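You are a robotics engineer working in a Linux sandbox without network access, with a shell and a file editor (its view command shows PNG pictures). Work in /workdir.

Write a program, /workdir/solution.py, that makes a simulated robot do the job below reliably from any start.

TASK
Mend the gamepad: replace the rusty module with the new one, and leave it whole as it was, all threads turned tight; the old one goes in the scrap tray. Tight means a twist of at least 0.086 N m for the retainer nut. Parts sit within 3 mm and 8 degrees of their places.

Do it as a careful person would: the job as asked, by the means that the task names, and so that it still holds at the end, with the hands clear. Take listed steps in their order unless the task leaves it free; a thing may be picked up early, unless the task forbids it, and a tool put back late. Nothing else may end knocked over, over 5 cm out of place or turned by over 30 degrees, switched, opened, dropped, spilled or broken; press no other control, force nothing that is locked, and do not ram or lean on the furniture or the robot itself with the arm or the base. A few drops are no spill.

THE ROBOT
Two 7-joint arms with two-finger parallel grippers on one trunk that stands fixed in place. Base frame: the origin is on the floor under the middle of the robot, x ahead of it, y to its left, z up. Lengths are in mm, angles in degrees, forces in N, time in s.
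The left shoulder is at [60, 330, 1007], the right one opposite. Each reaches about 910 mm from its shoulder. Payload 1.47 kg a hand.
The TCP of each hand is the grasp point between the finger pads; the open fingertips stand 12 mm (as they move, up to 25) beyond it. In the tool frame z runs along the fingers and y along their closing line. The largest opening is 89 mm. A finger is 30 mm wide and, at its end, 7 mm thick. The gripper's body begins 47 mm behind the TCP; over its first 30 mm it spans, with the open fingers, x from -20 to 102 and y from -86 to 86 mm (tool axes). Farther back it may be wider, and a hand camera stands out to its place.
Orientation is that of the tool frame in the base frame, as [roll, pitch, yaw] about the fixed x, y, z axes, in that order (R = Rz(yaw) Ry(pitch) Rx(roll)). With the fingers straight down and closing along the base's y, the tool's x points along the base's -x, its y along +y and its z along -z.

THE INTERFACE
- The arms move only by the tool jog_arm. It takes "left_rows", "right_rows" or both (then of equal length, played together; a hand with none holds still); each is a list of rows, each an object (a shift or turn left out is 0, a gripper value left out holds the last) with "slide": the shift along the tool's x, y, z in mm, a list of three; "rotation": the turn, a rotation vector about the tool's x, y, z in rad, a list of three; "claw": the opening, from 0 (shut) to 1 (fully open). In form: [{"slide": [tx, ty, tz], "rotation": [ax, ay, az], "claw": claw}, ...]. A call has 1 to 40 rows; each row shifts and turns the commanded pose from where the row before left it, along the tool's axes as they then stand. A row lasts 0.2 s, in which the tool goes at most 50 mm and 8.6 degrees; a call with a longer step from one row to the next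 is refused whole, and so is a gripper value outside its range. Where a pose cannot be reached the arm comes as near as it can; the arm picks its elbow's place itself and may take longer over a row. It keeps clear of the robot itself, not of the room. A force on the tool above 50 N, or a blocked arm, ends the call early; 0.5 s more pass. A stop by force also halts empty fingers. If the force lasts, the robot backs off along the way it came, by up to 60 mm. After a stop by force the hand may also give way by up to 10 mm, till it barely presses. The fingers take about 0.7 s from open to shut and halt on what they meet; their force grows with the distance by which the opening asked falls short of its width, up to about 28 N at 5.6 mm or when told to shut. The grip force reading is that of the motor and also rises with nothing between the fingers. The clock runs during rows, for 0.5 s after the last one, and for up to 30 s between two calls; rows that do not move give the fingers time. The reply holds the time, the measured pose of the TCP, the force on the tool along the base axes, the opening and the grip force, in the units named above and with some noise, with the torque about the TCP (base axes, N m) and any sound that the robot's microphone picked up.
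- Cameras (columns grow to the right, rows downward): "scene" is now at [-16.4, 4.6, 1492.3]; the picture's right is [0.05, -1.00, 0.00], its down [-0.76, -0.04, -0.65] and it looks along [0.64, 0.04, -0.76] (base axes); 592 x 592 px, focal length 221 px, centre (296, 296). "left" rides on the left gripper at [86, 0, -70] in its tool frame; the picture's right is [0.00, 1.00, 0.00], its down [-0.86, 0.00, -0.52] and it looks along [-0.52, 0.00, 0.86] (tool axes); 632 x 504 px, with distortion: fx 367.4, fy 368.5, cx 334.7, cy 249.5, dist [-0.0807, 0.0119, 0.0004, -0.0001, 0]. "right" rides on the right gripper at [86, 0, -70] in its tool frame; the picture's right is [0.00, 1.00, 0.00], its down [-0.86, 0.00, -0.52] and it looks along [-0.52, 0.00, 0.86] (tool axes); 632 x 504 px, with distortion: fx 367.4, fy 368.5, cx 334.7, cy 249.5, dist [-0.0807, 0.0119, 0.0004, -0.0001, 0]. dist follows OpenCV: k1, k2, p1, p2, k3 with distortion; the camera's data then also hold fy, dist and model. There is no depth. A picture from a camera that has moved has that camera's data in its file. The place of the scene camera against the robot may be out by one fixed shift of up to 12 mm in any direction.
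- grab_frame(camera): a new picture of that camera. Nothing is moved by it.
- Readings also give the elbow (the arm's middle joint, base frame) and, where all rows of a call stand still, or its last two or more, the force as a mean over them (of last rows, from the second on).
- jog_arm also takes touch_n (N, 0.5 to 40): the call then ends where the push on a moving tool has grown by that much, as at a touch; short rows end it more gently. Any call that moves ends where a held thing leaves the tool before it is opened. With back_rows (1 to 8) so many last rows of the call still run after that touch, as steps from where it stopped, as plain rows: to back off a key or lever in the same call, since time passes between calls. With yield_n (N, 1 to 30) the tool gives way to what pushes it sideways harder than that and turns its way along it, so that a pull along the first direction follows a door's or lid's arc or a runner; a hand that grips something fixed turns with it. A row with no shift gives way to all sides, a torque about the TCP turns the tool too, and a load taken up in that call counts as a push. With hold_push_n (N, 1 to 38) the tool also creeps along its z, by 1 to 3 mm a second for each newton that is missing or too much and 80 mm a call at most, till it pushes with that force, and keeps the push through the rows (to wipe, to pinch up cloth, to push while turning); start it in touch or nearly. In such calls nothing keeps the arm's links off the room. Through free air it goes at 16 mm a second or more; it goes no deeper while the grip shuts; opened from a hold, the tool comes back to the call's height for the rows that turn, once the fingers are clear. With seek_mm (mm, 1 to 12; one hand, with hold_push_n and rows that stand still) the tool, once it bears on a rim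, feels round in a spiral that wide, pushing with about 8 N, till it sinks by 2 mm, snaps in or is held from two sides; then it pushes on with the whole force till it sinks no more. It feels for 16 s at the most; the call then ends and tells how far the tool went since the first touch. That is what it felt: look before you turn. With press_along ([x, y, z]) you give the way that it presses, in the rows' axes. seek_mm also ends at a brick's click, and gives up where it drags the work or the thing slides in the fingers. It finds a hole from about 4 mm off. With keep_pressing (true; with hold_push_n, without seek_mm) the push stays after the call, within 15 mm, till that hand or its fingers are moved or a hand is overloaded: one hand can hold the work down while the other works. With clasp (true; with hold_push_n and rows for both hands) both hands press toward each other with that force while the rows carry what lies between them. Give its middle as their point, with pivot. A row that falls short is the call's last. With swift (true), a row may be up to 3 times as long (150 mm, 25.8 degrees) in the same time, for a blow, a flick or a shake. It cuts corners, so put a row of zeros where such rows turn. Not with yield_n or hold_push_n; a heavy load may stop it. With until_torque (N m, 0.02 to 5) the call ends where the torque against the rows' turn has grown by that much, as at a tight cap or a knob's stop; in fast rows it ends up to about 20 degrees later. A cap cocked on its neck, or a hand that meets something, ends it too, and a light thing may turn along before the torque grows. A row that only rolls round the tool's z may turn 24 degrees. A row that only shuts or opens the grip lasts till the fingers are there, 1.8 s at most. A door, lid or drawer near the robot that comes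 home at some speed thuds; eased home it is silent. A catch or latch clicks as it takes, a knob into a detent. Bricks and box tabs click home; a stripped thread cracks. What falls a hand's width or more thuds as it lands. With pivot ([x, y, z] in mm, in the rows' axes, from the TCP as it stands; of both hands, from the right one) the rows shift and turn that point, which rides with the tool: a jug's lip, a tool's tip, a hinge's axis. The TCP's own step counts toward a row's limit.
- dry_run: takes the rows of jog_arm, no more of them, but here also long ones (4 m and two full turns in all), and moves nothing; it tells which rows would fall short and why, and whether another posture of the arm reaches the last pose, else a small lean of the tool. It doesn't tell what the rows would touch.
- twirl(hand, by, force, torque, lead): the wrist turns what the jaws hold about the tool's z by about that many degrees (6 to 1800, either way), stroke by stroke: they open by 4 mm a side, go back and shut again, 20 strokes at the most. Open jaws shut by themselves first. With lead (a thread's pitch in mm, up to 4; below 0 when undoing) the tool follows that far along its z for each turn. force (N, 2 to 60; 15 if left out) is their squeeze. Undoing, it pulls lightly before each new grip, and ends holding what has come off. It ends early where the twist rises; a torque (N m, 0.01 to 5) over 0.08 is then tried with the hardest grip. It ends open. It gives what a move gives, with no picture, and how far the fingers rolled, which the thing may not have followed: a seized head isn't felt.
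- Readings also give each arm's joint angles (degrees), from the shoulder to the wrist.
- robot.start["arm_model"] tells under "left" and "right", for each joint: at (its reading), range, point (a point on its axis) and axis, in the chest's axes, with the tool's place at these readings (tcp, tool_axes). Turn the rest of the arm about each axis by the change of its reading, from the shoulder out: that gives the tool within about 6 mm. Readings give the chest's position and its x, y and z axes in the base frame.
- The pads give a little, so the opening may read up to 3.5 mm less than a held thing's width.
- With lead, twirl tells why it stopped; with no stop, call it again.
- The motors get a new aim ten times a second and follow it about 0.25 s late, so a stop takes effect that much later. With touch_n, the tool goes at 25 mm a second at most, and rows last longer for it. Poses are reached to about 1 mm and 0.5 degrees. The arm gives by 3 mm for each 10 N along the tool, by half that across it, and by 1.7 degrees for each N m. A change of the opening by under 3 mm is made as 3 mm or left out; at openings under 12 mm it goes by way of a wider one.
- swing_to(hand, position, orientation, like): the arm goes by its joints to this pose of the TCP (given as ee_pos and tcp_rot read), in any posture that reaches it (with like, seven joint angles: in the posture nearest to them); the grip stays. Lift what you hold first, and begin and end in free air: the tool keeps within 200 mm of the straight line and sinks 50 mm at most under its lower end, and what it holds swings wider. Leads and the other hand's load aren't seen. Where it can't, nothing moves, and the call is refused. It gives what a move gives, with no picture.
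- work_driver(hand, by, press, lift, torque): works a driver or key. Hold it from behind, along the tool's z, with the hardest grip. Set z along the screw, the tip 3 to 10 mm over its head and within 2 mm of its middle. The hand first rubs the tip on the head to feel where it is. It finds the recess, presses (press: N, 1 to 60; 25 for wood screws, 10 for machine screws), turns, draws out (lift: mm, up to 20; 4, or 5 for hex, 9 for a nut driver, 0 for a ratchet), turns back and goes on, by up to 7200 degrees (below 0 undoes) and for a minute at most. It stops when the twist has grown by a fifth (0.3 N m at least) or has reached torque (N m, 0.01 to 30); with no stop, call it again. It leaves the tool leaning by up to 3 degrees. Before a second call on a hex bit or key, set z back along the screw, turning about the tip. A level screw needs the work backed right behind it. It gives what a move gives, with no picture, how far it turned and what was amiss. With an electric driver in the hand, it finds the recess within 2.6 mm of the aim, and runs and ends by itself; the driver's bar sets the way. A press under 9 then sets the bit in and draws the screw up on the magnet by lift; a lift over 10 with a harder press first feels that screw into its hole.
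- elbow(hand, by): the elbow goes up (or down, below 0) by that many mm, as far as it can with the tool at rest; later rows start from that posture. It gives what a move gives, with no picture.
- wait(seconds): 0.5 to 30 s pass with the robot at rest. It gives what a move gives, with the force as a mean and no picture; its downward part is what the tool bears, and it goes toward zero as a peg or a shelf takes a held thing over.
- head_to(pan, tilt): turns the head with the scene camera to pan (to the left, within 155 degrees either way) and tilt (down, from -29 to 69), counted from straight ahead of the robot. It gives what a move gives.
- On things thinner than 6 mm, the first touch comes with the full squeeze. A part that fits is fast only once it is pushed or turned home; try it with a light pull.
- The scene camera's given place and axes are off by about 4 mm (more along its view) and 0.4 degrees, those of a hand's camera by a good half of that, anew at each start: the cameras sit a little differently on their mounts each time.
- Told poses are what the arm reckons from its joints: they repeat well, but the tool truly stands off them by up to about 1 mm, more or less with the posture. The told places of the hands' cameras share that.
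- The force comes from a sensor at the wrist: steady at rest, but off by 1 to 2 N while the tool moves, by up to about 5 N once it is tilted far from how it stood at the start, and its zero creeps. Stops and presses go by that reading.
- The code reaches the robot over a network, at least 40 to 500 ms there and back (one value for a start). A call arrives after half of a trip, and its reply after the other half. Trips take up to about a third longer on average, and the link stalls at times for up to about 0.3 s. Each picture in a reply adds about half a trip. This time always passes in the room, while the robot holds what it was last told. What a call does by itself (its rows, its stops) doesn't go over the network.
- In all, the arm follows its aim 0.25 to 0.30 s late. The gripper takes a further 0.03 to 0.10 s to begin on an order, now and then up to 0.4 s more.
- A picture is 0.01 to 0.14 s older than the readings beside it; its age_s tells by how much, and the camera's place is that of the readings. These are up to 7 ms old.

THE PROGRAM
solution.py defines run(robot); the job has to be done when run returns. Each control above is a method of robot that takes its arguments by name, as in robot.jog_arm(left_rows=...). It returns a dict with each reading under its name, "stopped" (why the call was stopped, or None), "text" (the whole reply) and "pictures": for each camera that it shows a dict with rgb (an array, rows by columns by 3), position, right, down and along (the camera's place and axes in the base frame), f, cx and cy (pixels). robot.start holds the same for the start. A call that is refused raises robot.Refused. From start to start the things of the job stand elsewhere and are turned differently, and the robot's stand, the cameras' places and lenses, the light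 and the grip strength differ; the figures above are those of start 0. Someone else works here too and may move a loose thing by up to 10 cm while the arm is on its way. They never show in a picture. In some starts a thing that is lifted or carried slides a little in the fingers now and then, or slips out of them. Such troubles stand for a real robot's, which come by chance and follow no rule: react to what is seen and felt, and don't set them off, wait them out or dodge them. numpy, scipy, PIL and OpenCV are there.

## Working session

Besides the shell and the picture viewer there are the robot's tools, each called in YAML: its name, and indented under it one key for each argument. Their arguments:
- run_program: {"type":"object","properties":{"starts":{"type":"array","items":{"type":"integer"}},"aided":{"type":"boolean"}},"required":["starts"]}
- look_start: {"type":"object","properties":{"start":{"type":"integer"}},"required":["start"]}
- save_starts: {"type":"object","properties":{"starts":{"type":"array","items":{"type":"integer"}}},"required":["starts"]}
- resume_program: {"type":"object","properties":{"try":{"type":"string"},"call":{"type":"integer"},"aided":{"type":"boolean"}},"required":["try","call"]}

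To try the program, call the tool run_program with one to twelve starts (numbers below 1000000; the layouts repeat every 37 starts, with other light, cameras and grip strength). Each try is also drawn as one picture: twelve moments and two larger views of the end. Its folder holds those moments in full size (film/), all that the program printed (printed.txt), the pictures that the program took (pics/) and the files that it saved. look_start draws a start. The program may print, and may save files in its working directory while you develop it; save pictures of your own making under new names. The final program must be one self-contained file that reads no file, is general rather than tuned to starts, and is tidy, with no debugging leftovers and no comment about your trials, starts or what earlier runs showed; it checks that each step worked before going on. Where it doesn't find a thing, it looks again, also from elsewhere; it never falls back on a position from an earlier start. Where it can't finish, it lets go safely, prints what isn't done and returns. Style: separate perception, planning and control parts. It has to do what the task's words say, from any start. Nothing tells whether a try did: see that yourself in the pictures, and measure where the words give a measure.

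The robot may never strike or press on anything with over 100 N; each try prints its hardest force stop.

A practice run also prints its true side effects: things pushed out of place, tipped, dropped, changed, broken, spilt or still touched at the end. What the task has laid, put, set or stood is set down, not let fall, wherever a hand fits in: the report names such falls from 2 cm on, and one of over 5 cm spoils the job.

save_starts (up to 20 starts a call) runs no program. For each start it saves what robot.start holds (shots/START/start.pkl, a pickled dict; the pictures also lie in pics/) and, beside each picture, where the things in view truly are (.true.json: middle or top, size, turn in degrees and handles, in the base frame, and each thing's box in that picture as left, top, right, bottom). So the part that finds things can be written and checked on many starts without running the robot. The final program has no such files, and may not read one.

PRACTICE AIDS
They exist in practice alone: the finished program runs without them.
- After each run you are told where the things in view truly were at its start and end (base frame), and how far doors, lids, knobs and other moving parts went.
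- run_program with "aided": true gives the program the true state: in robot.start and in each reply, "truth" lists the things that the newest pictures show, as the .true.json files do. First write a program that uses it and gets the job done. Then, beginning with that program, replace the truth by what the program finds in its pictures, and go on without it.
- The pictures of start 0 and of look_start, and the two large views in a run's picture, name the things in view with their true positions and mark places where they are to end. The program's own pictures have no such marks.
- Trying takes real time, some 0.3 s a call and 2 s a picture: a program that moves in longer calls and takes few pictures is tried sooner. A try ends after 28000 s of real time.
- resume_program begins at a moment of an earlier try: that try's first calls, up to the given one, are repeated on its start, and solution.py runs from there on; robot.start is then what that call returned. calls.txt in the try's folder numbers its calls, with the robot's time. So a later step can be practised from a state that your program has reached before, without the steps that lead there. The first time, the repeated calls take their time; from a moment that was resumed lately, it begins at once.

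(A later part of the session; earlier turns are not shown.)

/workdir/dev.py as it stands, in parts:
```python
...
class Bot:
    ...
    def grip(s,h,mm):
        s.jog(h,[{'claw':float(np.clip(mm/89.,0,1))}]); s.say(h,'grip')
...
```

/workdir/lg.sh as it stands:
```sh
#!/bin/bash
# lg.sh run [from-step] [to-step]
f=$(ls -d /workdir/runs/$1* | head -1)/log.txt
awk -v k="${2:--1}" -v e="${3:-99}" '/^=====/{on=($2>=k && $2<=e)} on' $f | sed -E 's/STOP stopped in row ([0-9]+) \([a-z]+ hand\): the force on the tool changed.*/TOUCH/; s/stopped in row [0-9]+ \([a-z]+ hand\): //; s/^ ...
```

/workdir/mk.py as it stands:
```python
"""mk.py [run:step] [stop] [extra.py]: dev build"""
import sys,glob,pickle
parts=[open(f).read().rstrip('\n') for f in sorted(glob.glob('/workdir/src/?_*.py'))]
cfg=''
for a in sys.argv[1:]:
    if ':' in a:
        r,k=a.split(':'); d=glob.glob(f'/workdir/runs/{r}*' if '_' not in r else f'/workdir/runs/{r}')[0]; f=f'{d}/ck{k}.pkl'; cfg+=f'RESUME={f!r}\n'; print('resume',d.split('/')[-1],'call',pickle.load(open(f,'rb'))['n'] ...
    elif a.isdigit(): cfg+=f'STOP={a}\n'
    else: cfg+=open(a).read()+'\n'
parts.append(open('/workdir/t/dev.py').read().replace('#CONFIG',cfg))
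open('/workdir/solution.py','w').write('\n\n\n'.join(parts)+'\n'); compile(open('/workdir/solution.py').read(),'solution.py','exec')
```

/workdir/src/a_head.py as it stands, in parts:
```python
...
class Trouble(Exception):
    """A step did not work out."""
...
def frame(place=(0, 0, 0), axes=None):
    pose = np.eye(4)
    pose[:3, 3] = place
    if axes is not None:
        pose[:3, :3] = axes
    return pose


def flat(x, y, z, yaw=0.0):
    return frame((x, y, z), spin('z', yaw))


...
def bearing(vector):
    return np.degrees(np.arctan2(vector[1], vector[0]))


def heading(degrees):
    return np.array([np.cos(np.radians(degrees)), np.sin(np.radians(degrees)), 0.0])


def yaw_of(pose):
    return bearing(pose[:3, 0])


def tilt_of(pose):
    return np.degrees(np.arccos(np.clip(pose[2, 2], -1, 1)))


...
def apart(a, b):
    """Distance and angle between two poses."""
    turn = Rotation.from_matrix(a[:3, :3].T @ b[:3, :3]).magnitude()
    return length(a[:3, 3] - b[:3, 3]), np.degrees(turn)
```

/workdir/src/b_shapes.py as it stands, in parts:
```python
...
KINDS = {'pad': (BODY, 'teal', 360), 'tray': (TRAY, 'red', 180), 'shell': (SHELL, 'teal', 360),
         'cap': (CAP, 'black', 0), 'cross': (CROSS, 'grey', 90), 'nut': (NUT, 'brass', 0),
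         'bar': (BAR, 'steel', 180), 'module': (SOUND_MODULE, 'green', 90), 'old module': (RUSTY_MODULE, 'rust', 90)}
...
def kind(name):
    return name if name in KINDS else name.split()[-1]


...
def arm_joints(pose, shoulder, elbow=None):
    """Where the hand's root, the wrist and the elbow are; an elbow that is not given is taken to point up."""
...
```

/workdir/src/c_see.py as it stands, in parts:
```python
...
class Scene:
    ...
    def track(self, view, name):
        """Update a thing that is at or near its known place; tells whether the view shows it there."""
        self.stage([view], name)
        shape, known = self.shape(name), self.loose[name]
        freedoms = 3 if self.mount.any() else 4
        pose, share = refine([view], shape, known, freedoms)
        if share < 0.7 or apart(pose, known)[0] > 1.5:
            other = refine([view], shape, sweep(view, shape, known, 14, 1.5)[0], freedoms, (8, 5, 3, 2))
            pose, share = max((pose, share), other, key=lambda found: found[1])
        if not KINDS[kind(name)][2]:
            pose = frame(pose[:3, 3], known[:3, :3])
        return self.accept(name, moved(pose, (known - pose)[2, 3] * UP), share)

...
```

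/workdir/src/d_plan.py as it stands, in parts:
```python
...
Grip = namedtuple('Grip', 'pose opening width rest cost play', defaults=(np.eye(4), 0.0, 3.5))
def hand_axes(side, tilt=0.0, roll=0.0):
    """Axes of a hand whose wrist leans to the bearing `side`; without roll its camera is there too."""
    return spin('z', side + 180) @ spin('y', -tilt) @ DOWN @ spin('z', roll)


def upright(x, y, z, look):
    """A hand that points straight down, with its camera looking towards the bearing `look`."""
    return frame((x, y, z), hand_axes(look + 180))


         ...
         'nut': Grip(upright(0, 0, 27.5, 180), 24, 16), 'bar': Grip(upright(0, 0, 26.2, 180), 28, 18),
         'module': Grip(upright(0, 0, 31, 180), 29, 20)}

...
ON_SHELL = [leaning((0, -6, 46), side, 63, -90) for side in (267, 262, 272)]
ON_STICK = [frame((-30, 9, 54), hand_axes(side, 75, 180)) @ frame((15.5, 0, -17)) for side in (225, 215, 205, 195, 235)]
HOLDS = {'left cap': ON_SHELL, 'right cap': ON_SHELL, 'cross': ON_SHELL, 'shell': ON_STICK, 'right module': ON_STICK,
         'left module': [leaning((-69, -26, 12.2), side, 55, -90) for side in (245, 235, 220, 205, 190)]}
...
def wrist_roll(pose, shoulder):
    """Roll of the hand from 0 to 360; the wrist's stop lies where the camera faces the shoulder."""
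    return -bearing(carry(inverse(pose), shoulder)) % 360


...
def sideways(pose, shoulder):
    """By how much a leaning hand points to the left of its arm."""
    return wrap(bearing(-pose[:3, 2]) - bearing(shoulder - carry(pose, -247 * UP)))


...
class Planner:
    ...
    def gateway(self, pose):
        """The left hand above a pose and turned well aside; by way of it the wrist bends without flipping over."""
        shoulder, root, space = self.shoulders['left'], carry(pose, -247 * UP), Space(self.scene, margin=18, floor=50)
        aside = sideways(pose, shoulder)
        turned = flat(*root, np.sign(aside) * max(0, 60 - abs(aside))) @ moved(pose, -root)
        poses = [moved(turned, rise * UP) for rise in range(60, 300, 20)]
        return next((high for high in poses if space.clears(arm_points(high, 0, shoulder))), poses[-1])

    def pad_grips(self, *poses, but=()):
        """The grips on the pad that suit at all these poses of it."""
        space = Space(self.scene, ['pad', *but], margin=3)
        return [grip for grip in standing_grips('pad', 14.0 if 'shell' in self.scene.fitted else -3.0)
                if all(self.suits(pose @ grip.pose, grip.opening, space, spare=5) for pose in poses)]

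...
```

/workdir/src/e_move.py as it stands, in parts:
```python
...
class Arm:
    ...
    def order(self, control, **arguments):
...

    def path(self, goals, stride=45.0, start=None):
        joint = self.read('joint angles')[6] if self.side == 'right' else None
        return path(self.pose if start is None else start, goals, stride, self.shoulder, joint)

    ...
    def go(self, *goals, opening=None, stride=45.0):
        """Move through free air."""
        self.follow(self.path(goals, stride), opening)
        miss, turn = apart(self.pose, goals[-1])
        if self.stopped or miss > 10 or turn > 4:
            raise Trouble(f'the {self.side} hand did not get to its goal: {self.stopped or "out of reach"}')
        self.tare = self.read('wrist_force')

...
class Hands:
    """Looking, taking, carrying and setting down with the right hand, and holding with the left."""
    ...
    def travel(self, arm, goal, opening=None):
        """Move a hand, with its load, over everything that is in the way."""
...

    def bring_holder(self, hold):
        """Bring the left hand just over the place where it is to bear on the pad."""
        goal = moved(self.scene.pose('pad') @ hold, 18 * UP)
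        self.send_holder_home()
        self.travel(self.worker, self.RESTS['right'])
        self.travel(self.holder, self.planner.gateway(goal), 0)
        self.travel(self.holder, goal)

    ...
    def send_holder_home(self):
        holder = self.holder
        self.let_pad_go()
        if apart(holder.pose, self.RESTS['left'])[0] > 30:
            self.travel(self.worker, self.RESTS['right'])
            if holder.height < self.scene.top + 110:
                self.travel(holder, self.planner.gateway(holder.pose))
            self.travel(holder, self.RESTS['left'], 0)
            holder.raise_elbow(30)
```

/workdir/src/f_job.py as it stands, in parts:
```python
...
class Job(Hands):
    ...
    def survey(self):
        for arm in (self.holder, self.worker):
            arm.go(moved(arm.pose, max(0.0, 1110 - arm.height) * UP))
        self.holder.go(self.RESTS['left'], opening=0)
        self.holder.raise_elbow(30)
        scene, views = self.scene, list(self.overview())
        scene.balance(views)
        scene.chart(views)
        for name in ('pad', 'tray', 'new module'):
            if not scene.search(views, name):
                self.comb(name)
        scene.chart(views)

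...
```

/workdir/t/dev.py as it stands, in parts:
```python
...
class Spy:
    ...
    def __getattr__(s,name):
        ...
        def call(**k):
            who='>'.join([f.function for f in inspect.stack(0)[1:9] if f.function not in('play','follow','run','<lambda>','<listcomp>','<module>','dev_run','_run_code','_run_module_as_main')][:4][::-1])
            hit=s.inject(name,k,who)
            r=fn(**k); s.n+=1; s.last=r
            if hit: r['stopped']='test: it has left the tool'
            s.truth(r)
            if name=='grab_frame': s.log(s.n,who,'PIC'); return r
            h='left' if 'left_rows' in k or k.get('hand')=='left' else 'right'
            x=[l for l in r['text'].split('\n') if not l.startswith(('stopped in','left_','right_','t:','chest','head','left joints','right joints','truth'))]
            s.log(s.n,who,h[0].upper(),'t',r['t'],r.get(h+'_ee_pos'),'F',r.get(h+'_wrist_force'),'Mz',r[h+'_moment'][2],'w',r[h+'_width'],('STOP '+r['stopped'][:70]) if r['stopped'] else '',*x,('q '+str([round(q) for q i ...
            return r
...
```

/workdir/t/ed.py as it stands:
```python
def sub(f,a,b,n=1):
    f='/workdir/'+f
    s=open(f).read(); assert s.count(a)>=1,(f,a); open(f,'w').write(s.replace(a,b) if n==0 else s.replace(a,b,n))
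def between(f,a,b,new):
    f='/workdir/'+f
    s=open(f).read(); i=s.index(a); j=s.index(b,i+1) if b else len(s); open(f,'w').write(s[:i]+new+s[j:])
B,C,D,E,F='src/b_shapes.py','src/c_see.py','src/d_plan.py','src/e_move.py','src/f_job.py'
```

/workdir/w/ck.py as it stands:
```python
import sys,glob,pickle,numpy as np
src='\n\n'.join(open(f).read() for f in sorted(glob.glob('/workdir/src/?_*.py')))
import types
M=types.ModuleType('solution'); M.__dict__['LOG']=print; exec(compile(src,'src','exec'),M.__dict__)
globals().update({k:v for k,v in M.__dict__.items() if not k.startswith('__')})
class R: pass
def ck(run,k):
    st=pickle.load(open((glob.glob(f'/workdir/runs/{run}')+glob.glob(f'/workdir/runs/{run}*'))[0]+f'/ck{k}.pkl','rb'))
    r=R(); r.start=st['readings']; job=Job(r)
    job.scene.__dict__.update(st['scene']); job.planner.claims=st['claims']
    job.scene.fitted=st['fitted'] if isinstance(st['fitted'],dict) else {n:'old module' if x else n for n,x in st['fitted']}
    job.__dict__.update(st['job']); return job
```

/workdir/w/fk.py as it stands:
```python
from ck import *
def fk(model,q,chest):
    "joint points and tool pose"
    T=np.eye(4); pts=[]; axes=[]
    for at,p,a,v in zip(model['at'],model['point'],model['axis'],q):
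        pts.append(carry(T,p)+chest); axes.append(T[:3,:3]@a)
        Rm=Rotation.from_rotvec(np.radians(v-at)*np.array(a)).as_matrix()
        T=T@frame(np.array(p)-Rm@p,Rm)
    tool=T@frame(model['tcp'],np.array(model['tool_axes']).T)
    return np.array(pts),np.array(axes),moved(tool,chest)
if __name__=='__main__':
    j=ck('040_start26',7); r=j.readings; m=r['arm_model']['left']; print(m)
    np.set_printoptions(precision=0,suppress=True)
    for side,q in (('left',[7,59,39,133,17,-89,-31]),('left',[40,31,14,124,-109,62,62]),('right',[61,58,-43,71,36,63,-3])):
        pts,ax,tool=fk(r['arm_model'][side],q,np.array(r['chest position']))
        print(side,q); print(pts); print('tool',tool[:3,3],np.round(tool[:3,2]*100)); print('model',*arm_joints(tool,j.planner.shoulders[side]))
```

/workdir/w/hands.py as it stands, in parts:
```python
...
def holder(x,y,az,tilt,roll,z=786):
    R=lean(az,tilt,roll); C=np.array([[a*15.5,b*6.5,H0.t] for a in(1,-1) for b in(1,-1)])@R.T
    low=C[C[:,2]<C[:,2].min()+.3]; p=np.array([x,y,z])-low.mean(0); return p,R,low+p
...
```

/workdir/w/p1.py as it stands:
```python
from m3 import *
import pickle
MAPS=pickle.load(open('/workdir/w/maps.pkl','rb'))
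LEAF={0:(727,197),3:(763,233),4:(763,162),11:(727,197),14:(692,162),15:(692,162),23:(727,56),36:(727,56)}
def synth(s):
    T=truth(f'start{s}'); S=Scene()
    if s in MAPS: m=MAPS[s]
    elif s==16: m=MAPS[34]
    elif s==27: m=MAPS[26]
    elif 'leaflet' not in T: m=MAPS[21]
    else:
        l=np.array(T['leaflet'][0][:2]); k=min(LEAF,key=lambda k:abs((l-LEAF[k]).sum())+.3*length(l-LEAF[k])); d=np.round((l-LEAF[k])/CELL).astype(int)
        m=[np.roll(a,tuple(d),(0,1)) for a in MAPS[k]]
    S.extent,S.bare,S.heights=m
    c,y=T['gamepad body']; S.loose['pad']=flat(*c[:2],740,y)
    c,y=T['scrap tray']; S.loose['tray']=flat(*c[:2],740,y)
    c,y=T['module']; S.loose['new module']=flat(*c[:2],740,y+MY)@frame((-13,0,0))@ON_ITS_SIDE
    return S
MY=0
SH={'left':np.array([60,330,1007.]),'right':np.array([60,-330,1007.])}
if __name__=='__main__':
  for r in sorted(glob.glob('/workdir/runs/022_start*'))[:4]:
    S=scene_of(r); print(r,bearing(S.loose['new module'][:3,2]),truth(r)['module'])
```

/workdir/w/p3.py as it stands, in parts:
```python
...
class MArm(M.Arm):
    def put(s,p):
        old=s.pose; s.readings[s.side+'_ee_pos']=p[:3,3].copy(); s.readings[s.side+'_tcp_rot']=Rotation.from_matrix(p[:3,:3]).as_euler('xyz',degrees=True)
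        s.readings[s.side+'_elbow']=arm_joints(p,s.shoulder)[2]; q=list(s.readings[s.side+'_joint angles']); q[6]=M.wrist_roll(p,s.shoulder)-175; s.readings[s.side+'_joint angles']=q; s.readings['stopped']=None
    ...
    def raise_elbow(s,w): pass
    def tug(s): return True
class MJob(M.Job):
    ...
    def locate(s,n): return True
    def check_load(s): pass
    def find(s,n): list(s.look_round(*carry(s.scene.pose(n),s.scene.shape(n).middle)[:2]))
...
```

View /workdir/v/a.png

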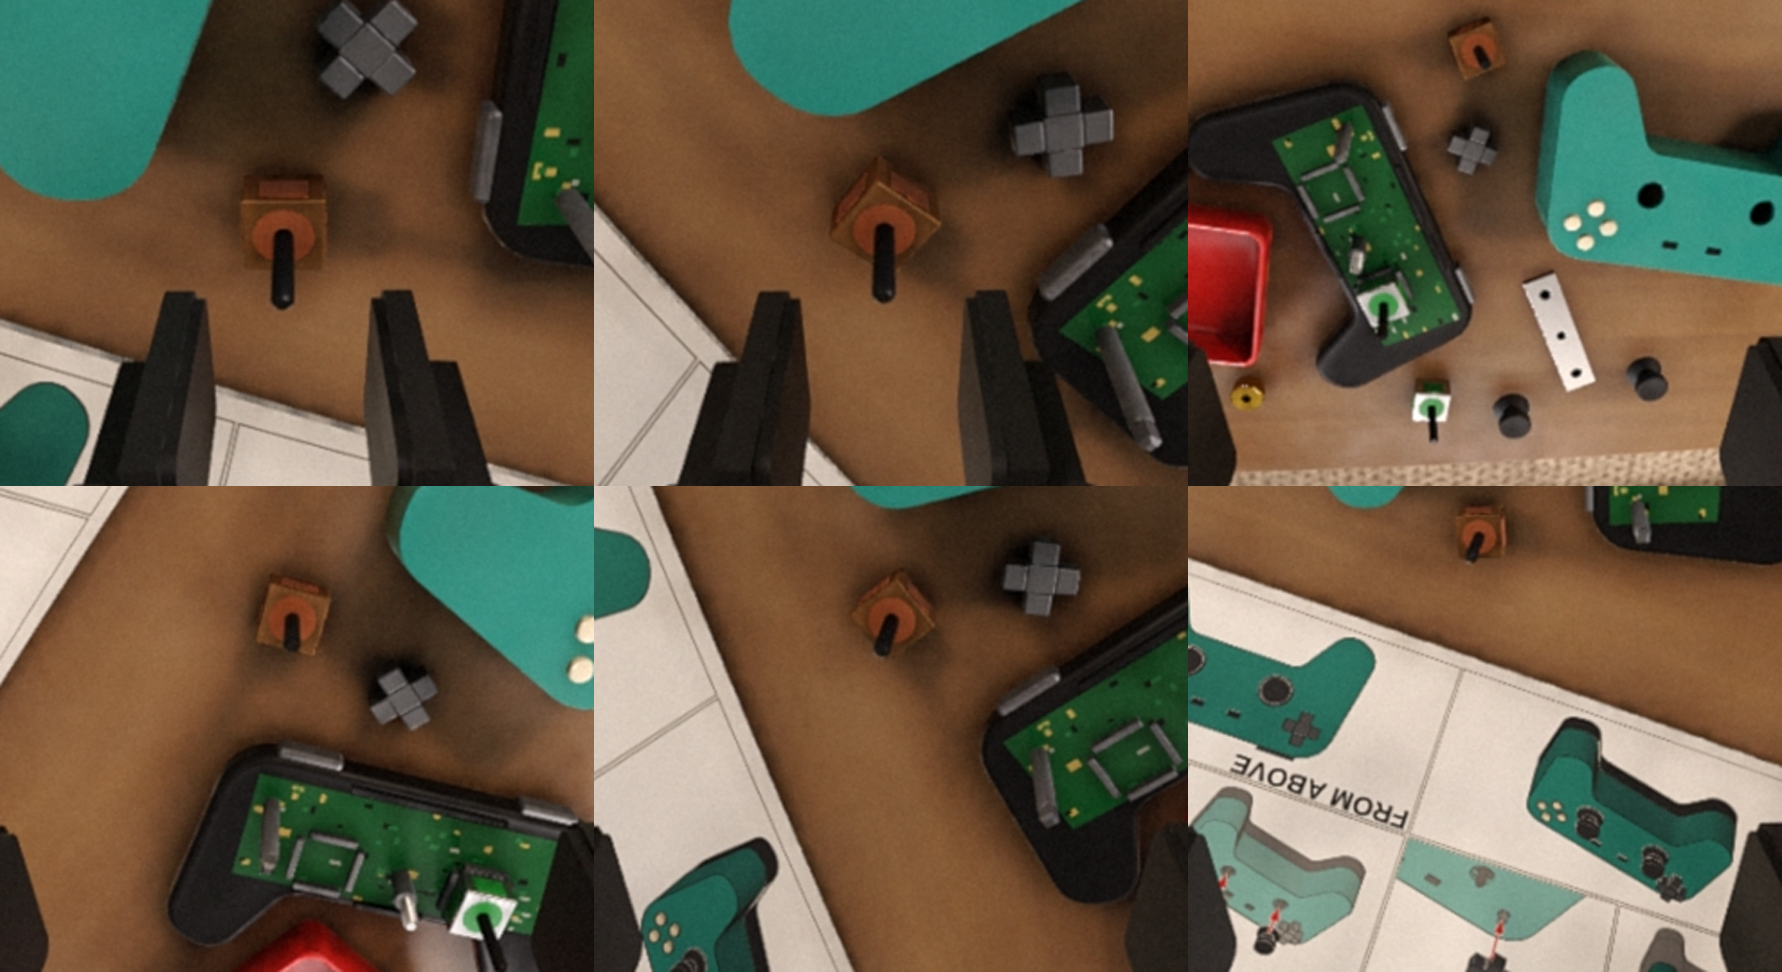

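```bash
cd /workdir && PYTHONPATH=t python3 - <<'EOF'
from ed import *
sub(C,'''        if not KINDS[kind(name)][2]:
            pose = frame''','''        # The turn of a round thing does not show, nor does that of the rusty module, which is as brown as the bench.
        if name == 'old module' or not KINDS[kind(name)][2]:
            pose = frame''')
sub(D,"""         'module': Grip(upright(0, 0, 31, 180), 29, 20)}""","""         'module': Grip(upright(0, 0, 31, 180), 29, 20), 'old module': Grip(upright(0, 0, 31, 180), 34, 23, play=6.5)}""")
sub(D,'''    def pad_grips(self''','''    def perch(self, pose):
        """The left hand level and high over its rest, turned to the same side of its arm as at this pose."""
        shoulder, root = self.shoulders['left'], np.array([540.0, 430.0, 1200.0])
        roll = yaw_of(hand_axes(bearing(-pose[:3, 2]), 180 - tilt_of(pose)).T @ pose[:3, :3])
        side = bearing(shoulder - root) + np.copysign(90, sideways(pose, shoulder))
        return frame(root, hand_axes(side, 90, roll)) @ frame(247 * UP)

    def pad_grips(self''')
sub(E,'''    def path(self, goals''','''    def swing(self, goal):
        """Go by the joints, high in free air, into the posture with the elbow up and the wrist bent the usual way."""
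        root, _, elbow = arm_joints(goal, self.shoulder)
        way = bearing(root - self.shoulder)
        like = [-way, 5, 0, 90, -90 * goal[:3, 2] @ heading(way + 90), 88, wrist_roll(goal, elbow) - 180]
        self.order(self.robot.swing_to, hand=self.side, position=goal[:3, 3].tolist(), like=list(map(float, like)),
                   orientation=Rotation.from_matrix(goal[:3, :3]).as_euler('xyz', degrees=True).tolist())
        if self.stopped:
            raise Trouble(f'the {self.side} arm did not get into its posture: {self.stopped}')

    def path(self, goals''')
sub(E,'''        self.travel(self.holder, self.planner.gateway(goal), 0)
''','''        self.holder.swing(self.planner.perch(goal))
        self.travel(self.holder, self.planner.gateway(goal))
''')
sub(E,'''            self.travel(holder, self.RESTS['left'], 0)
            holder.raise_elbow(30)
''','''            if holder.height < self.RESTS['left'][2, 3]:
                self.travel(holder, self.planner.perch(holder.pose))
            holder.swing(self.RESTS['left'])
''')
sub(F,'''        self.holder.go(self.RESTS['left'], opening=0)
        self.holder.raise_elbow(30)
''','''        self.holder.grip(0)
        self.holder.swing(self.RESTS['left'])
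''')
sub('w/p3.py',"    def tug(s)","    def swing(s,g): s.put(g)\n    def tug(s)")
sub('t/dev.py',"if 'travel' in who or","if 'travel' in who or 'swing' in who or")
EOF
cd w; cat > g5.py <<'EOF'
from fk import *
np.set_printoptions(precision=0,suppress=True)
j=ck('048_start27',7); r=j.readings; sh=j.planner.shoulders['left']; Pl=j.planner
def like(goal):
    root, _, elbow = arm_joints(goal, sh); way = bearing(root - sh)
    return [-way, 5, 0, 90, -90 * goal[:3, 2] @ heading(way + 90), 88, wrist_roll(goal, elbow) - 180]
goals=[Hands.RESTS['left']]+[Pl.perch(flat(520,0,740,y)@h) for y in(-65,-150) for h in (ON_SHELL[0],ON_STICK[0],HOLDS['left module'][0])]
for g in goals:
    q=like(g); T=fk(r['arm_model']['left'],q,np.array(r['chest position']))[2]; print(g[:3,3],np.array(q),np.array(apart(T,g)))
EOF
python3 g5.py; cd ..; ./lg.sh 048_start24 4 4 | head -16;  ./lg.sh 048_start21 3 3 | grep -v spot | head -50
```

```text
[ 560.  450. 1110.] [-13.   5.   0.  90.   0.  88.  88.] [ 32. 177.]
[ 490.  672. 1200.] [-12.   5.   0.  90. -90.  88. -13.] [136.  18.]
[ 490.  672. 1200.] [ -12.    5.    0.   90.  -90.   88. -103.] [136. 162.]
[ 490.  672. 1200.] [-12.   5.   0.  90. -90.  88. -13.] [136.  18.]
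[ 590.  188. 1200.] [ -12.    5.    0.   90.   90.   88. -167.] [136.  18.]
[ 590.  188. 1200.] [-12.   5.   0.  90.  90.  88. 103.] [136. 162.]
[ 590.  188. 1200.] [ -12.    5.    0.   90.   90.   88. -167.] [136.  18.]
===== 4 take off the left cap call 93
94 go>order R [497.6 -619.5 980.1] F [0.1 0.1 -0.3] Mz 0.0 w 88.3  q [-2 12 -34 102 7 68 -38] el 1285
95 go>order L [521.6 83.1 881.2] F [0.7 -0.8 -0.2] Mz 0.13 w 0.0  q [32 9 10 137 -106 48 53] el 1288
96 go>order L [521.6 65.2 820.7] F [0.5 -1.3 -0.4] Mz 0.19 w 0.0  q [36 19 7 134 -117 50 62] el 1266
97 go>order R [553.1 99.1 870.3] F [0.1 0.2 -0.1] Mz 0.0 w 30.1  q [40 42 2 73 -1 65 -17] el 1190
    see pad [564.3  68.9 740. ] -83.9 share 0.14 [16.3  0.8  0. ]
    see pad [571.3  73.2 740. ] -77.1 share 0.88 [23.3  5.1  0. ]
99 go>order R [573.8 104.0 867.9] F [0.3 -0.1 -0.1] Mz 0.0 w 30.1  q [39 46 2 66 -2 68 -22] el 1170
    see pad [571.2  72.8 740. ] -77.2 share 0.89 [-0.1 -0.5  0. ]
MISHAP the pad has been moved
102 grip>order R [573.6 104.0 868.0] F [0.3 -0.1 -0.1] Mz -0.01 w 40.0  
103 shift>order R [573.6 104.0 868.0] F [0.3 0.0 -0.1] Mz 0.0 w 40.0  
104 go>order R [502.4 -620.2 979.5] F [0.0 0.0 -0.3] Mz 0.0 w 40.0  q [-2 13 -34 101 7 68 -39] el 1283
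105 go>order L [519.6 81.8 880.7] F [0.6 -1.2 -0.7] Mz 0.17 w 0.0  q [35 9 7 137 -106 48 52] el 1288
106 go>order L [559.3 449.7 1110.9] F [0.2 0.0 -0.2] Mz -0.01 w 0.0  q [23 10 -42 84 7 88 -93] el 1289
107 go>order R [570.1 73.7 880.7] F [0.1 0.2 -0.2] Mz -0.01 w 88.8  q [33 41 7 74 -5 66 -107] el 1195
===== 3 stand the new module up call 35
36 go>order R [795.7 -220.1 866.5] F [-0.1 0.1 -1.1] Mz 0.0 w 88.8  q [3 45 7 78 -8 34 -106] el 1178
38 go>order R [759.6 -225.3 950.1] F [0.1 -0.5 -1.0] Mz 0.04 w 88.8  q [13 31 -5 85 4 39 -57] el 1230
40 go>order R [794.7 -220.3 867.1] F [0.2 -0.2 -1.2] Mz 0.02 w 88.8  q [18 45 -14 78 15 34 -8] el 1177
42 go>order R [795.2 -220.7 866.9] F [-0.2 -0.1 -1.1] Mz 0.01 w 88.8  q [25 47 -23 77 26 37 40] el 1171
43 raise_elbow>order R [795.3 -220.5 867.7] F [0.1 -0.1 -1.0] Mz 0.02 w 88.8  right hand out of reach approached as far as the arm can: row 1 q [21 46
45 go>order R [759.5 -226.0 949.5] F [0.2 0.0 -1.1] Mz 0.0 w 88.8  q [32 35 -31 85 25 42 96] el 1221
46 raise_elbow>order R [759.6 -226.1 949.2] F [0.2 -0.2 -1.0] Mz 0.02 w 88.8  right hand out of reach approached as far as the arm can: row 1 q [23 33
    FOUND new module [ 848.8 -215.9  749.7] tilt 90 err [ 0.8 -0.9 -0.3] true tilt 90
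    GRIP new module lean 35 w 20 rest 0 cost -10
48 go>order R [844.3 -221.1 820.0] F [0.5 -0.2 -0.5] Mz 0.05 w 30.0  q [7 60 -5 60 42 38 115] el 1108
    see new module [ 863.5 -202.1  749.7] -137.9 share 0.78 [-0.1  0.4  0. ]
      TRUE new place module [825.0 -143.0 750.0] -133.0 tilt 90
50 lower>order R [843.5 -218.6 770.8] F [0.0 -0.4 -0.5] Mz 0.03 w 30.0  
51 settle>order R [843.8 -220.1 769.8] F [0.0 -0.1 -0.6] Mz 0.01 w 30.0  
52 grip>order R [843.8 -220.1 769.8] F [0.1 -0.2 -0.3] Mz 0.02 w 0.0  
MISHAP the fingers missed the new module
54 grip>order R [844.0 -220.0 770.2] F [0.2 0.0 -0.5] Mz 0.03 w 9.9  
55 shift>order R [844.3 -220.6 864.5] F [0.2 -0.2 -0.4] Mz 0.03 w 9.9  
56 go>order R [581.2 36.8 879.7] F [0.3 -0.1 -0.2] Mz 0.0 w 88.8  q [12 42 33 78 -23 67 -98] el 1195
57 raise_elbow>order R [581.4 36.7 879.8] F [0.1 -0.6 0.0] Mz -0.01 w 88.8  right hand out of reach approached as far as the arm can: row 1 q [16 41 2
    see pad [579.3  35.7 739.7] -88.9 share 0.92 [-0.1 -0.3  0. ]
59 go>order R [799.9 -222.5 867.4] F [0.0 0.0 -1.1] Mz 0.01 w 88.8  q [-4 47 18 76 -20 36 -99] el 1170
61 go>order R [764.4 -227.3 949.8] F [0.0 -0.2 -0.7] Mz 0.02 w 88.8  q [1 33 9 84 -8 40 -50] el 1226
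63 go>order R [801.1 -221.7 867.2] F [0.0 -0.2 -0.9] Mz 0.01 w 88.8  q [9 46 -1 76 2 34 -1] el 1174
65 go>order R [799.9 -222.6 867.6] F [0.2 0.0 -1.1] Mz 0.01 w 88.8  q [17 46 -12 76 14 35 48] el 1173
67 go>order R [763.7 -228.1 949.7] F [0.1 -0.1 -1.0] Mz 0.01 w 88.8  q [27 35 -25 84 21 42 98] el 1221
68 raise_elbow>order R [763.7 -227.7 949.2] F [0.0 0.1 -0.8] Mz 0.01 w 88.8  right hand out of reach approached as far as the arm can: row 1 q [18 33 
    FOUND new module [ 825.2 -144.   749.7] tilt 90 err [ 0.2 -1.  -0.3] true tilt 90
    GRIP new module lean 35 w 20 rest 0 cost -10
70 go>order R [821.1 -149.3 820.1] F [0.2 0.3 -0.4] Mz -0.01 w 29.5  q [10 57 1 66 37 33 117] el 1124
    see new module [ 838.6 -129.7  749.7] -133.4 share 0.78 [-0.4 -0.2  0. ]
72 lower>order R [820.1 -148.4 770.5] F [0.4 -0.1 -0.1] Mz 0.03 w 29.5  
73 grip>order R [820.1 -149.6 770.9] F [0.4 -0.3 0.2] Mz 0.03 w 20.0  
      TRUE load new module off(tool) [-0.2  0.5  0.5] tilt 90 yaw 134.0 at [825.0 -143.0 799.0]
74 lift_off>order R [820.2 -148.9 820.5] F [0.2 -0.1 -0.4] Mz 0.02 w 20.0  
      TRUE load new module off(tool) [ 0.4  0.3 -0.8] tilt 0 yaw -61.0 at [613.0 -77.0 791.0]
75 go>order R [622.8 -95.3 797.3] F [0.2 -0.7 2.1] Mz -0.04 w 20.0  q [-26 73 56 70 -2 73 -108] el 1064
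76 raise_elbow>order R [622.2 -94.6 797.6] F [0.3 -0.9 2.1] Mz -0.03 w 20.0  right hand out of reach approached as far as the arm can: row 1 q [-10 61
77 lower>order R [623.1 -95.1 767.1] F [0.3 -0.9 2.7] Mz -0.04 w 20.0 TOUCH
78 grip>order R [622.1 -95.4 767.1] F [0.1 -0.9 2.5] Mz -0.06 w 30.0  
79 go>order R [622.7 -95.6 817.6] F [0.2 -1.3 2.4] Mz -0.08 w 30.0  
80 go>order R [613.1 -75.9 877.4] F [0.1 -0.3 0.0] Mz 0.0 w 88.8  q [14 32 14 89 -9 60 -105] el 1228
82 go>order R [612.9 -76.8 967.7] F [-0.1 -0.4 0.0] Mz 0.0 w 88.8  q [20 28 6 80 -3 72 -53] el 1243
84 go>order R [612.4 -76.4 877.0] F [0.0 -0.6 0.3] Mz 0.0 w 88.8  q [26 32 -2 89 2 60 -1] el 1229
86 go>order R [613.8 -76.5 877.8] F [0.0 -0.1 0.0] Mz -0.01 w 88.8  q [35 32 -13 89 8 60 50] el 1229
88 go>order R [612.9 -76.7 967.5] F [0.3 -0.6 0.2] Mz 0.0 w 88.8  q [41 30 -23 79 11 74 104] el 1238
    FOUND new module [613.3 -77.1 759.7] tilt 0 err [ 0.3 -0.1 -0.3] true tilt 0
90 go>order R [613.0 -77.0 878.7] F [0.1 -0.2 0.0] Mz -0.01 w 88.8  q [14 32 13 88 -8 61 -105] el 1228
92 go>order R [613.1 -76.7 967.6] F [0.0 -0.5 0.1] Mz -0.01 w 88.8  q [21 27 5 80 -3 72 -53] el 1243
```

```bash
cd /workdir && PYTHONPATH=t python3 - <<'EOF'
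from ed import *
between(E,'''    def swing(self, goal):''','''    def path(self, goals''','')
sub(E,'''    def bring_holder(self''','''    def swing_holder(self, goal):
        """Move the left arm by its joints, high in free air, so that its elbow is up and its wrist bent the usual way."""
        holder = self.holder
        root, _, elbow = arm_joints(goal, holder.shoulder)
        way = bearing(root - holder.shoulder)
        like = np.array([-way, 10, 0, 90, -90 * goal[:3, 2] @ heading(way + 90), 88, 180 - wrist_roll(goal, elbow)])
        holder.order(self.robot.swing_to, hand='left', position=goal[:3, 3].tolist(), like=like.tolist(),
                     orientation=Rotation.from_matrix(goal[:3, :3]).as_euler('xyz', degrees=True).tolist())
        if holder.stopped:
            raise Trouble(f'the left arm did not get into its posture: {holder.stopped}')

    def bring_holder(self''')
sub(E,'self.holder.swing(','self.swing_holder('); sub(E,'            holder.swing(','            self.swing_holder('); sub(F,'self.holder.swing(','self.swing_holder(')
sub('w/p3.py',"    def swing(s,g): s.put(g)\n",""); sub('w/p3.py',"    def check_load","    def swing_holder(s,g): s.holder.put(g)\n    def check_load")
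EOF
cd w; (timeout 560 python3 p3.py 0 1 2 3 4 5 8 16 23 > o1.txt 2>&1 &) ; timeout 560 python3 p3.py 21 24 25 26 27 31 34 35 36 > o2.txt 2>&1; while pgrep -f p3.py >/dev/null; do sleep 3; done; cat o1.txt o2.txt | sed "s/'//g; s/z (980, 19, right)//"; cd ..; python3 mk.py
```

```text
src:1660: UserWarning: Gimbal lock detected. Setting third angle to zero since it is not possible to uniquely determine all angles.
src:1378: UserWarning: Gimbal lock detected. Setting third angle to zero since it is not possible to uniquely determine all angles.
0 rows 1248 slack (29, 16, right) gap (201, 6, right)  7s 
1 rows 1310 slack (18, 11, right) gap (193, 6, right)  9s 
2 rows 1230 slack (45, 17, right) gap (222, 11, right)  6s 
3 rows 1273 slack (27, 3, right) gap (201, 6, right)  6s 
4 rows 1199 slack (20, 11, right) gap (181, 11, right)  57s 
5 rows 1160 slack (23, 3, right) gap (203, 11, right)  6s 
8 rows 1312 slack (33, 6, right) gap (212, 6, right)  7s 
16 rows 1282 slack (31, 15, right) gap (177, 6, right)  39s 
23 rows 1331 slack (30, 6, right) gap (219, 6, right)  6s 
src:1660: UserWarning: Gimbal lock detected. Setting third angle to zero since it is not possible to uniquely determine all angles.
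src:1378: UserWarning: Gimbal lock detected. Setting third angle to zero since it is not possible to uniquely determine all angles.
21 rows 1197 slack (17, 3, right) gap (183, 6, right)  25s 
24 rows 1337 slack (23, 16, right) gap (181, 6, right)  27s 
25 rows 1289 slack (55, 0, right) gap (214, 11, right)  6s 
26 rows 1306 slack (32, 7, right) gap (178, 6, right)  28s 
27 rows 1218 slack (34, 11, right) gap (199, 6, right)  5s 
31 rows 1302 slack (22, 3, right) gap (213, 6, right)  7s 
34 rows 1206 slack (17, 3, right) gap (197, 6, right)  17s 
35 rows 1300 slack (20, 19, right) gap (190, 6, right)  15s 
36 rows 1253 slack (31, 3, right) gap (221, 6, right)  7s 
```

```bash
cd /workdir && PYTHONPATH=t python3 - <<'EOF'
from ed import *
sub(D,"hand_axes(side, 90, roll)","hand_axes(side, 82, roll)"); sub(D,"The left hand level and high","The left hand nearly level and high")
EOF
python3 mk.py
```

```text
(no output)
```

run_program:
  starts: [27,21,24,26,16,7]
  aided: true

```text
start 27: the program ran to its end; ended at 910 s after 518 calls; force stops 0; side effects: none; picture: runs/050_start27/film.png
truly, at the start (base frame, mm): gamepad body middle [681.0, -96.0, 766.0], turned -1.0 degrees; module middle [643.0, 21.0, 750.0], turned 170.0 degrees; top shell middle [681.0, -96.0, 770.0], turned -1.0 degrees; direction cross middle [627.0, -67.0, 791.0], turned -1.0 degrees; thumb cap middle [651.0, -87.0, 795.0], turned -1.0 degrees; thumb cap middle [711.0, -88.0, 795.0], turned -1.0 degrees; scrap tray top [537.0, 59.0, 744.0], turned -61.0 degrees; leaflet middle [575.0, 254.0, 873.0], turned 0.0 degrees; scrap tray middle [537.0, 59.0, 751.0], turned -61.0 degrees; pulley sheave middle [545.0, 435.0, 749.0], turned 180.0 degrees
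truly, at the end (base frame, mm): gamepad body middle [682.0, -97.0, 766.0], turned -1.0 degrees; module middle [652.0, -87.0, 774.0], turned 179.0 degrees; top shell middle [682.0, -97.0, 770.0], turned -1.0 degrees; direction cross middle [627.0, -67.0, 791.0], turned -2.0 degrees; thumb cap middle [652.0, -87.0, 795.0], turned -4.0 degrees; thumb cap middle [712.0, -88.0, 795.0], turned 0.0 degrees; rusty module middle [537.0, 59.0, 764.0], turned 29.0 degrees; scrap tray top [538.0, 60.0, 744.0], turned -61.0 degrees; leaflet middle [575.0, 254.0, 873.0], turned 0.0 degrees; pulley sheave middle [545.0, 435.0, 749.0], turned 180.0 degrees; flanged bearing middle [583.0, 520.0, 748.0], turned 180.0 degrees; flanged bearing middle [645.0, 520.0, 748.0], turned 180.0 degrees; knurled nut middle [570.0, 595.0, 747.0], turned -180.0 degrees; knurled nut middle [640.0, 595.0, 747.0], turned -180.0 degrees; pulley wall plate middle [820.0, 455.0, 776.0], turned 180.0 degrees
done to step 20

start 21: the program ran to its end; ended at 1027 s after 576 calls; force stops 0; side effects: none; picture: runs/050_start21/film.png
truly, at the start (base frame, mm): gamepad body middle [668.0, 15.0, 766.0], turned -90.0 degrees; module middle [848.0, -215.0, 750.0], turned -138.0 degrees; top shell middle [668.0, 15.0, 770.0], turned -90.0 degrees; direction cross middle [696.0, 70.0, 791.0], turned -90.0 degrees; thumb cap middle [677.0, 45.0, 795.0], turned -90.0 degrees; thumb cap middle [678.0, -15.0, 795.0], turned -90.0 degrees; scrap tray top [609.0, 215.0, 744.0], turned -50.0 degrees; scrap tray middle [609.0, 215.0, 751.0], turned -50.0 degrees
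truly, at the end (base frame, mm): gamepad body middle [669.0, 14.0, 766.0], turned -90.0 degrees; module middle [678.0, 45.0, 774.0], turned -180.0 degrees; top shell middle [669.0, 14.0, 770.0], turned -90.0 degrees; direction cross middle [697.0, 70.0, 791.0], turned -91.0 degrees; thumb cap middle [678.0, 45.0, 795.0], turned -98.0 degrees; thumb cap middle [678.0, -15.0, 795.0], turned -83.0 degrees; rusty module middle [615.0, 203.0, 764.0], turned 39.0 degrees; scrap tray top [610.0, 216.0, 744.0], turned -50.0 degrees; scrap tray middle [610.0, 216.0, 751.0], turned -50.0 degrees
Mishap: the cross is not in its seat.
done to step 20

start 24: the program ran to its end; ended at 1075 s after 555 calls; force stops 0; side effects: none; picture: runs/050_start24/film.png
truly, at the start (base frame, mm): gamepad body middle [689.0, 47.0, 766.0], turned -103.0 degrees; module middle [804.0, -62.0, 750.0], turned -74.0 degrees; top shell middle [689.0, 47.0, 770.0], turned -103.0 degrees; direction cross middle [728.0, 94.0, 791.0], turned -103.0 degrees; thumb cap middle [704.0, 74.0, 795.0], turned -103.0 degrees; thumb cap middle [691.0, 16.0, 795.0], turned -103.0 degrees; scrap tray top [556.0, 237.0, 744.0], turned -41.0 degrees; scrap tray middle [556.0, 237.0, 751.0], turned -41.0 degrees
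truly, at the end (base frame, mm): gamepad body middle [689.0, 47.0, 766.0], turned -103.0 degrees; top shell middle [689.0, 47.0, 770.0], turned -102.0 degrees; direction cross middle [728.0, 95.0, 791.0], turned -102.0 degrees; thumb cap middle [704.0, 74.0, 795.0], turned -148.0 degrees; thumb cap middle [691.0, 16.0, 795.0], turned -117.0 degrees; rusty module middle [554.0, 236.0, 764.0], turned 49.0 degrees; scrap tray top [556.0, 237.0, 744.0], turned -41.0 degrees; leaflet middle [798.0, 268.0, 873.0], turned -45.0 degrees; scrap tray middle [556.0, 237.0, 751.0], turned -41.0 degrees
Mishap: the load slipped out of the fingers.
done to step 20

start 26: the program ran to its end; ended at 641 s after 309 calls; force stops 0; side effects: gp worn is still touched; gp body is still touched; picture: runs/050_start26/film.png
truly, at the start (base frame, mm): gamepad body middle [693.0, 12.0, 766.0], turned 7.0 degrees; module middle [554.0, 15.0, 750.0], turned -136.0 degrees; top shell middle [693.0, 12.0, 770.0], turned 7.0 degrees; direction cross middle [634.0, 33.0, 791.0], turned 7.0 degrees; thumb cap middle [662.0, 17.0, 795.0], turned 7.0 degrees; thumb cap middle [721.0, 24.0, 795.0], turned 7.0 degrees; scrap tray top [432.0, -22.0, 744.0], turned -9.0 degrees; leaflet middle [575.0, 254.0, 873.0], turned 0.0 degrees; scrap tray middle [432.0, -22.0, 751.0], turned -9.0 degrees; pulley sheave middle [545.0, 435.0, 749.0], turned 180.0 degrees; flanged bearing middle [583.0, 520.0, 748.0], turned 180.0 degrees; flanged bearing middle [645.0, 520.0, 748.0], turned 180.0 degrees
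truly, at the end (base frame, mm): gamepad body middle [520.0, -6.0, 766.0], turned -67.0 degrees; retainer bar middle [628.0, -59.0, 742.0], turned -67.0 degrees; module middle [565.0, -109.0, 760.0], turned -29.0 degrees; module middle [540.0, -30.0, 774.0], turned -67.0 degrees; retainer nut middle [443.0, 93.0, 745.0], turned 173.0 degrees; top shell middle [701.0, 44.0, 756.0], turned -169.0 degrees; direction cross middle [708.0, -123.0, 745.0], turned -29.0 degrees; thumb cap middle [470.0, -115.0, 748.0], turned -37.0 degrees; thumb cap middle [693.0, -84.0, 748.0], turned -66.0 degrees; rusty module middle [567.0, 64.0, 851.0], turned -22.0 degrees; scrap tray top [432.0, -22.0, 744.0], turned -9.0 degrees; scrap tray middle [432.0, -22.0, 751.0], turned -9.0 degrees; leaflet middle [575.0, 254.0, 873.0], turned 0.0 degrees; pulley sheave middle [545.0, 435.0, 749.0], turned 180.0 degrees
Mishap: the load slipped out of the fingers.
Mishap: the right hand did not get to its goal: out of reach.
Mishap: the right hand did not get to its goal: out of reach.
Mishap: the right hand did not get to its goal: out of reach.
Mishap: the right hand did not get to its goal: out of reach.
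Mishap: the right hand did not get to its goal: out of reach.
Mishap: the right hand did not get to its goal: out of reach.
FAILED step 11 scrap the rusty module Trouble('it went wrong again and again')

start 16: the program ran to its end; ended at 328 s after 169 calls; force stops 0; side effects: none; picture: runs/050_start16/film.png
truly, at the start (base frame, mm): gamepad body middle [541.0, -127.0, 766.0], turned -59.0 degrees; module middle [734.0, -53.0, 750.0], turned 81.0 degrees; top shell middle [541.0, -127.0, 770.0], turned -59.0 degrees; direction cross middle [537.0, -66.0, 791.0], turned -59.0 degrees; thumb cap middle [533.0, -97.0, 795.0], turned -59.0 degrees; thumb cap middle [565.0, -148.0, 795.0], turned -59.0 degrees; scrap tray top [379.0, -163.0, 744.0], turned 9.0 degrees; leaflet middle [425.0, 104.0, 873.0], turned 0.0 degrees; scrap tray middle [379.0, -163.0, 751.0], turned 9.0 degrees; pulley sheave middle [395.0, 285.0, 749.0], turned 180.0 degrees; pulley sheave middle [490.0, 285.0, 749.0], turned 180.0 degrees; flanged bearing middle [433.0, 370.0, 748.0], turned 180.0 degrees; flanged bearing middle [495.0, 370.0, 748.0], turned 180.0 degrees
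truly, at the end (base frame, mm): gamepad body middle [596.0, -163.0, 766.0], turned -64.0 degrees; module middle [564.0, -268.0, 760.0], turned -140.0 degrees; top shell middle [596.0, -163.0, 770.0], turned -64.0 degrees; direction cross middle [597.0, -101.0, 791.0], turned -64.0 degrees; thumb cap middle [591.0, -132.0, 795.0], turned -64.0 degrees; thumb cap middle [617.0, -186.0, 795.0], turned -64.0 degrees; scrap tray top [379.0, -163.0, 744.0], turned 9.0 degrees; scrap tray middle [379.0, -163.0, 751.0], turned 9.0 degrees; knurled nut middle [490.0, 445.0, 747.0], turned -180.0 degrees; cover plate middle [670.0, 440.0, 754.0], turned 180.0 degrees; flanged bearing middle [495.0, 370.0, 748.0], turned 180.0 degrees; cover rest middle [670.0, 440.0, 746.0], turned 180.0 degrees; knurled nut middle [420.0, 445.0, 747.0], turned -180.0 degrees; leaflet middle [425.0, 104.0, 873.0], turned 0.0 degrees; flanged bearing middle [433.0, 370.0, 748.0], turned 180.0 degrees; pulley sheave middle [490.0, 285.0, 749.0], turned 180.0 degrees
Mishap: the right hand did not get to its goal: out of reach.
Mishap: the right hand did not get to its goal: out of reach.
Mishap: the right hand did not get to its goal: out of reach.
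Mishap: the right hand did not get to its goal: out of reach.
Mishap: the right hand did not get to its goal: out of reach.
Mishap: the right hand did not get to its goal: out of reach.
FAILED step 3 stand the new module up Trouble('it went wrong again and again')

start 7: the program ran to its end; ended at 1146 s after 528 calls; force stops 0; side effects: none; picture: runs/050_start7/film.png
truly, at the start (base frame, mm): gamepad body middle [664.0, -160.0, 766.0], turned -99.0 degrees; module middle [738.0, -16.0, 750.0], turned 170.0 degrees; top shell middle [664.0, -160.0, 770.0], turned -99.0 degrees; direction cross middle [700.0, -110.0, 791.0], turned -99.0 degrees; thumb cap middle [678.0, -132.0, 795.0], turned -99.0 degrees; thumb cap middle [668.0, -191.0, 795.0], turned -99.0 degrees; scrap tray top [579.0, -1.0, 744.0], turned -76.0 degrees; scrap tray middle [579.0, -1.0, 751.0], turned -76.0 degrees; leaflet middle [763.0, 162.0, 873.0], turned -45.0 degrees
truly, at the end (base frame, mm): gamepad body middle [664.0, -160.0, 766.0], turned -100.0 degrees; module middle [678.0, -132.0, 774.0], turned -9.0 degrees; top shell middle [664.0, -160.0, 770.0], turned -100.0 degrees; direction cross middle [701.0, -111.0, 791.0], turned -101.0 degrees; thumb cap middle [678.0, -132.0, 795.0], turned -101.0 degrees; thumb cap middle [668.0, -191.0, 795.0], turned -99.0 degrees; rusty module middle [578.0, -2.0, 764.0], turned 14.0 degrees; scrap tray top [580.0, -1.0, 744.0], turned -76.0 degrees
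done to step 20
```

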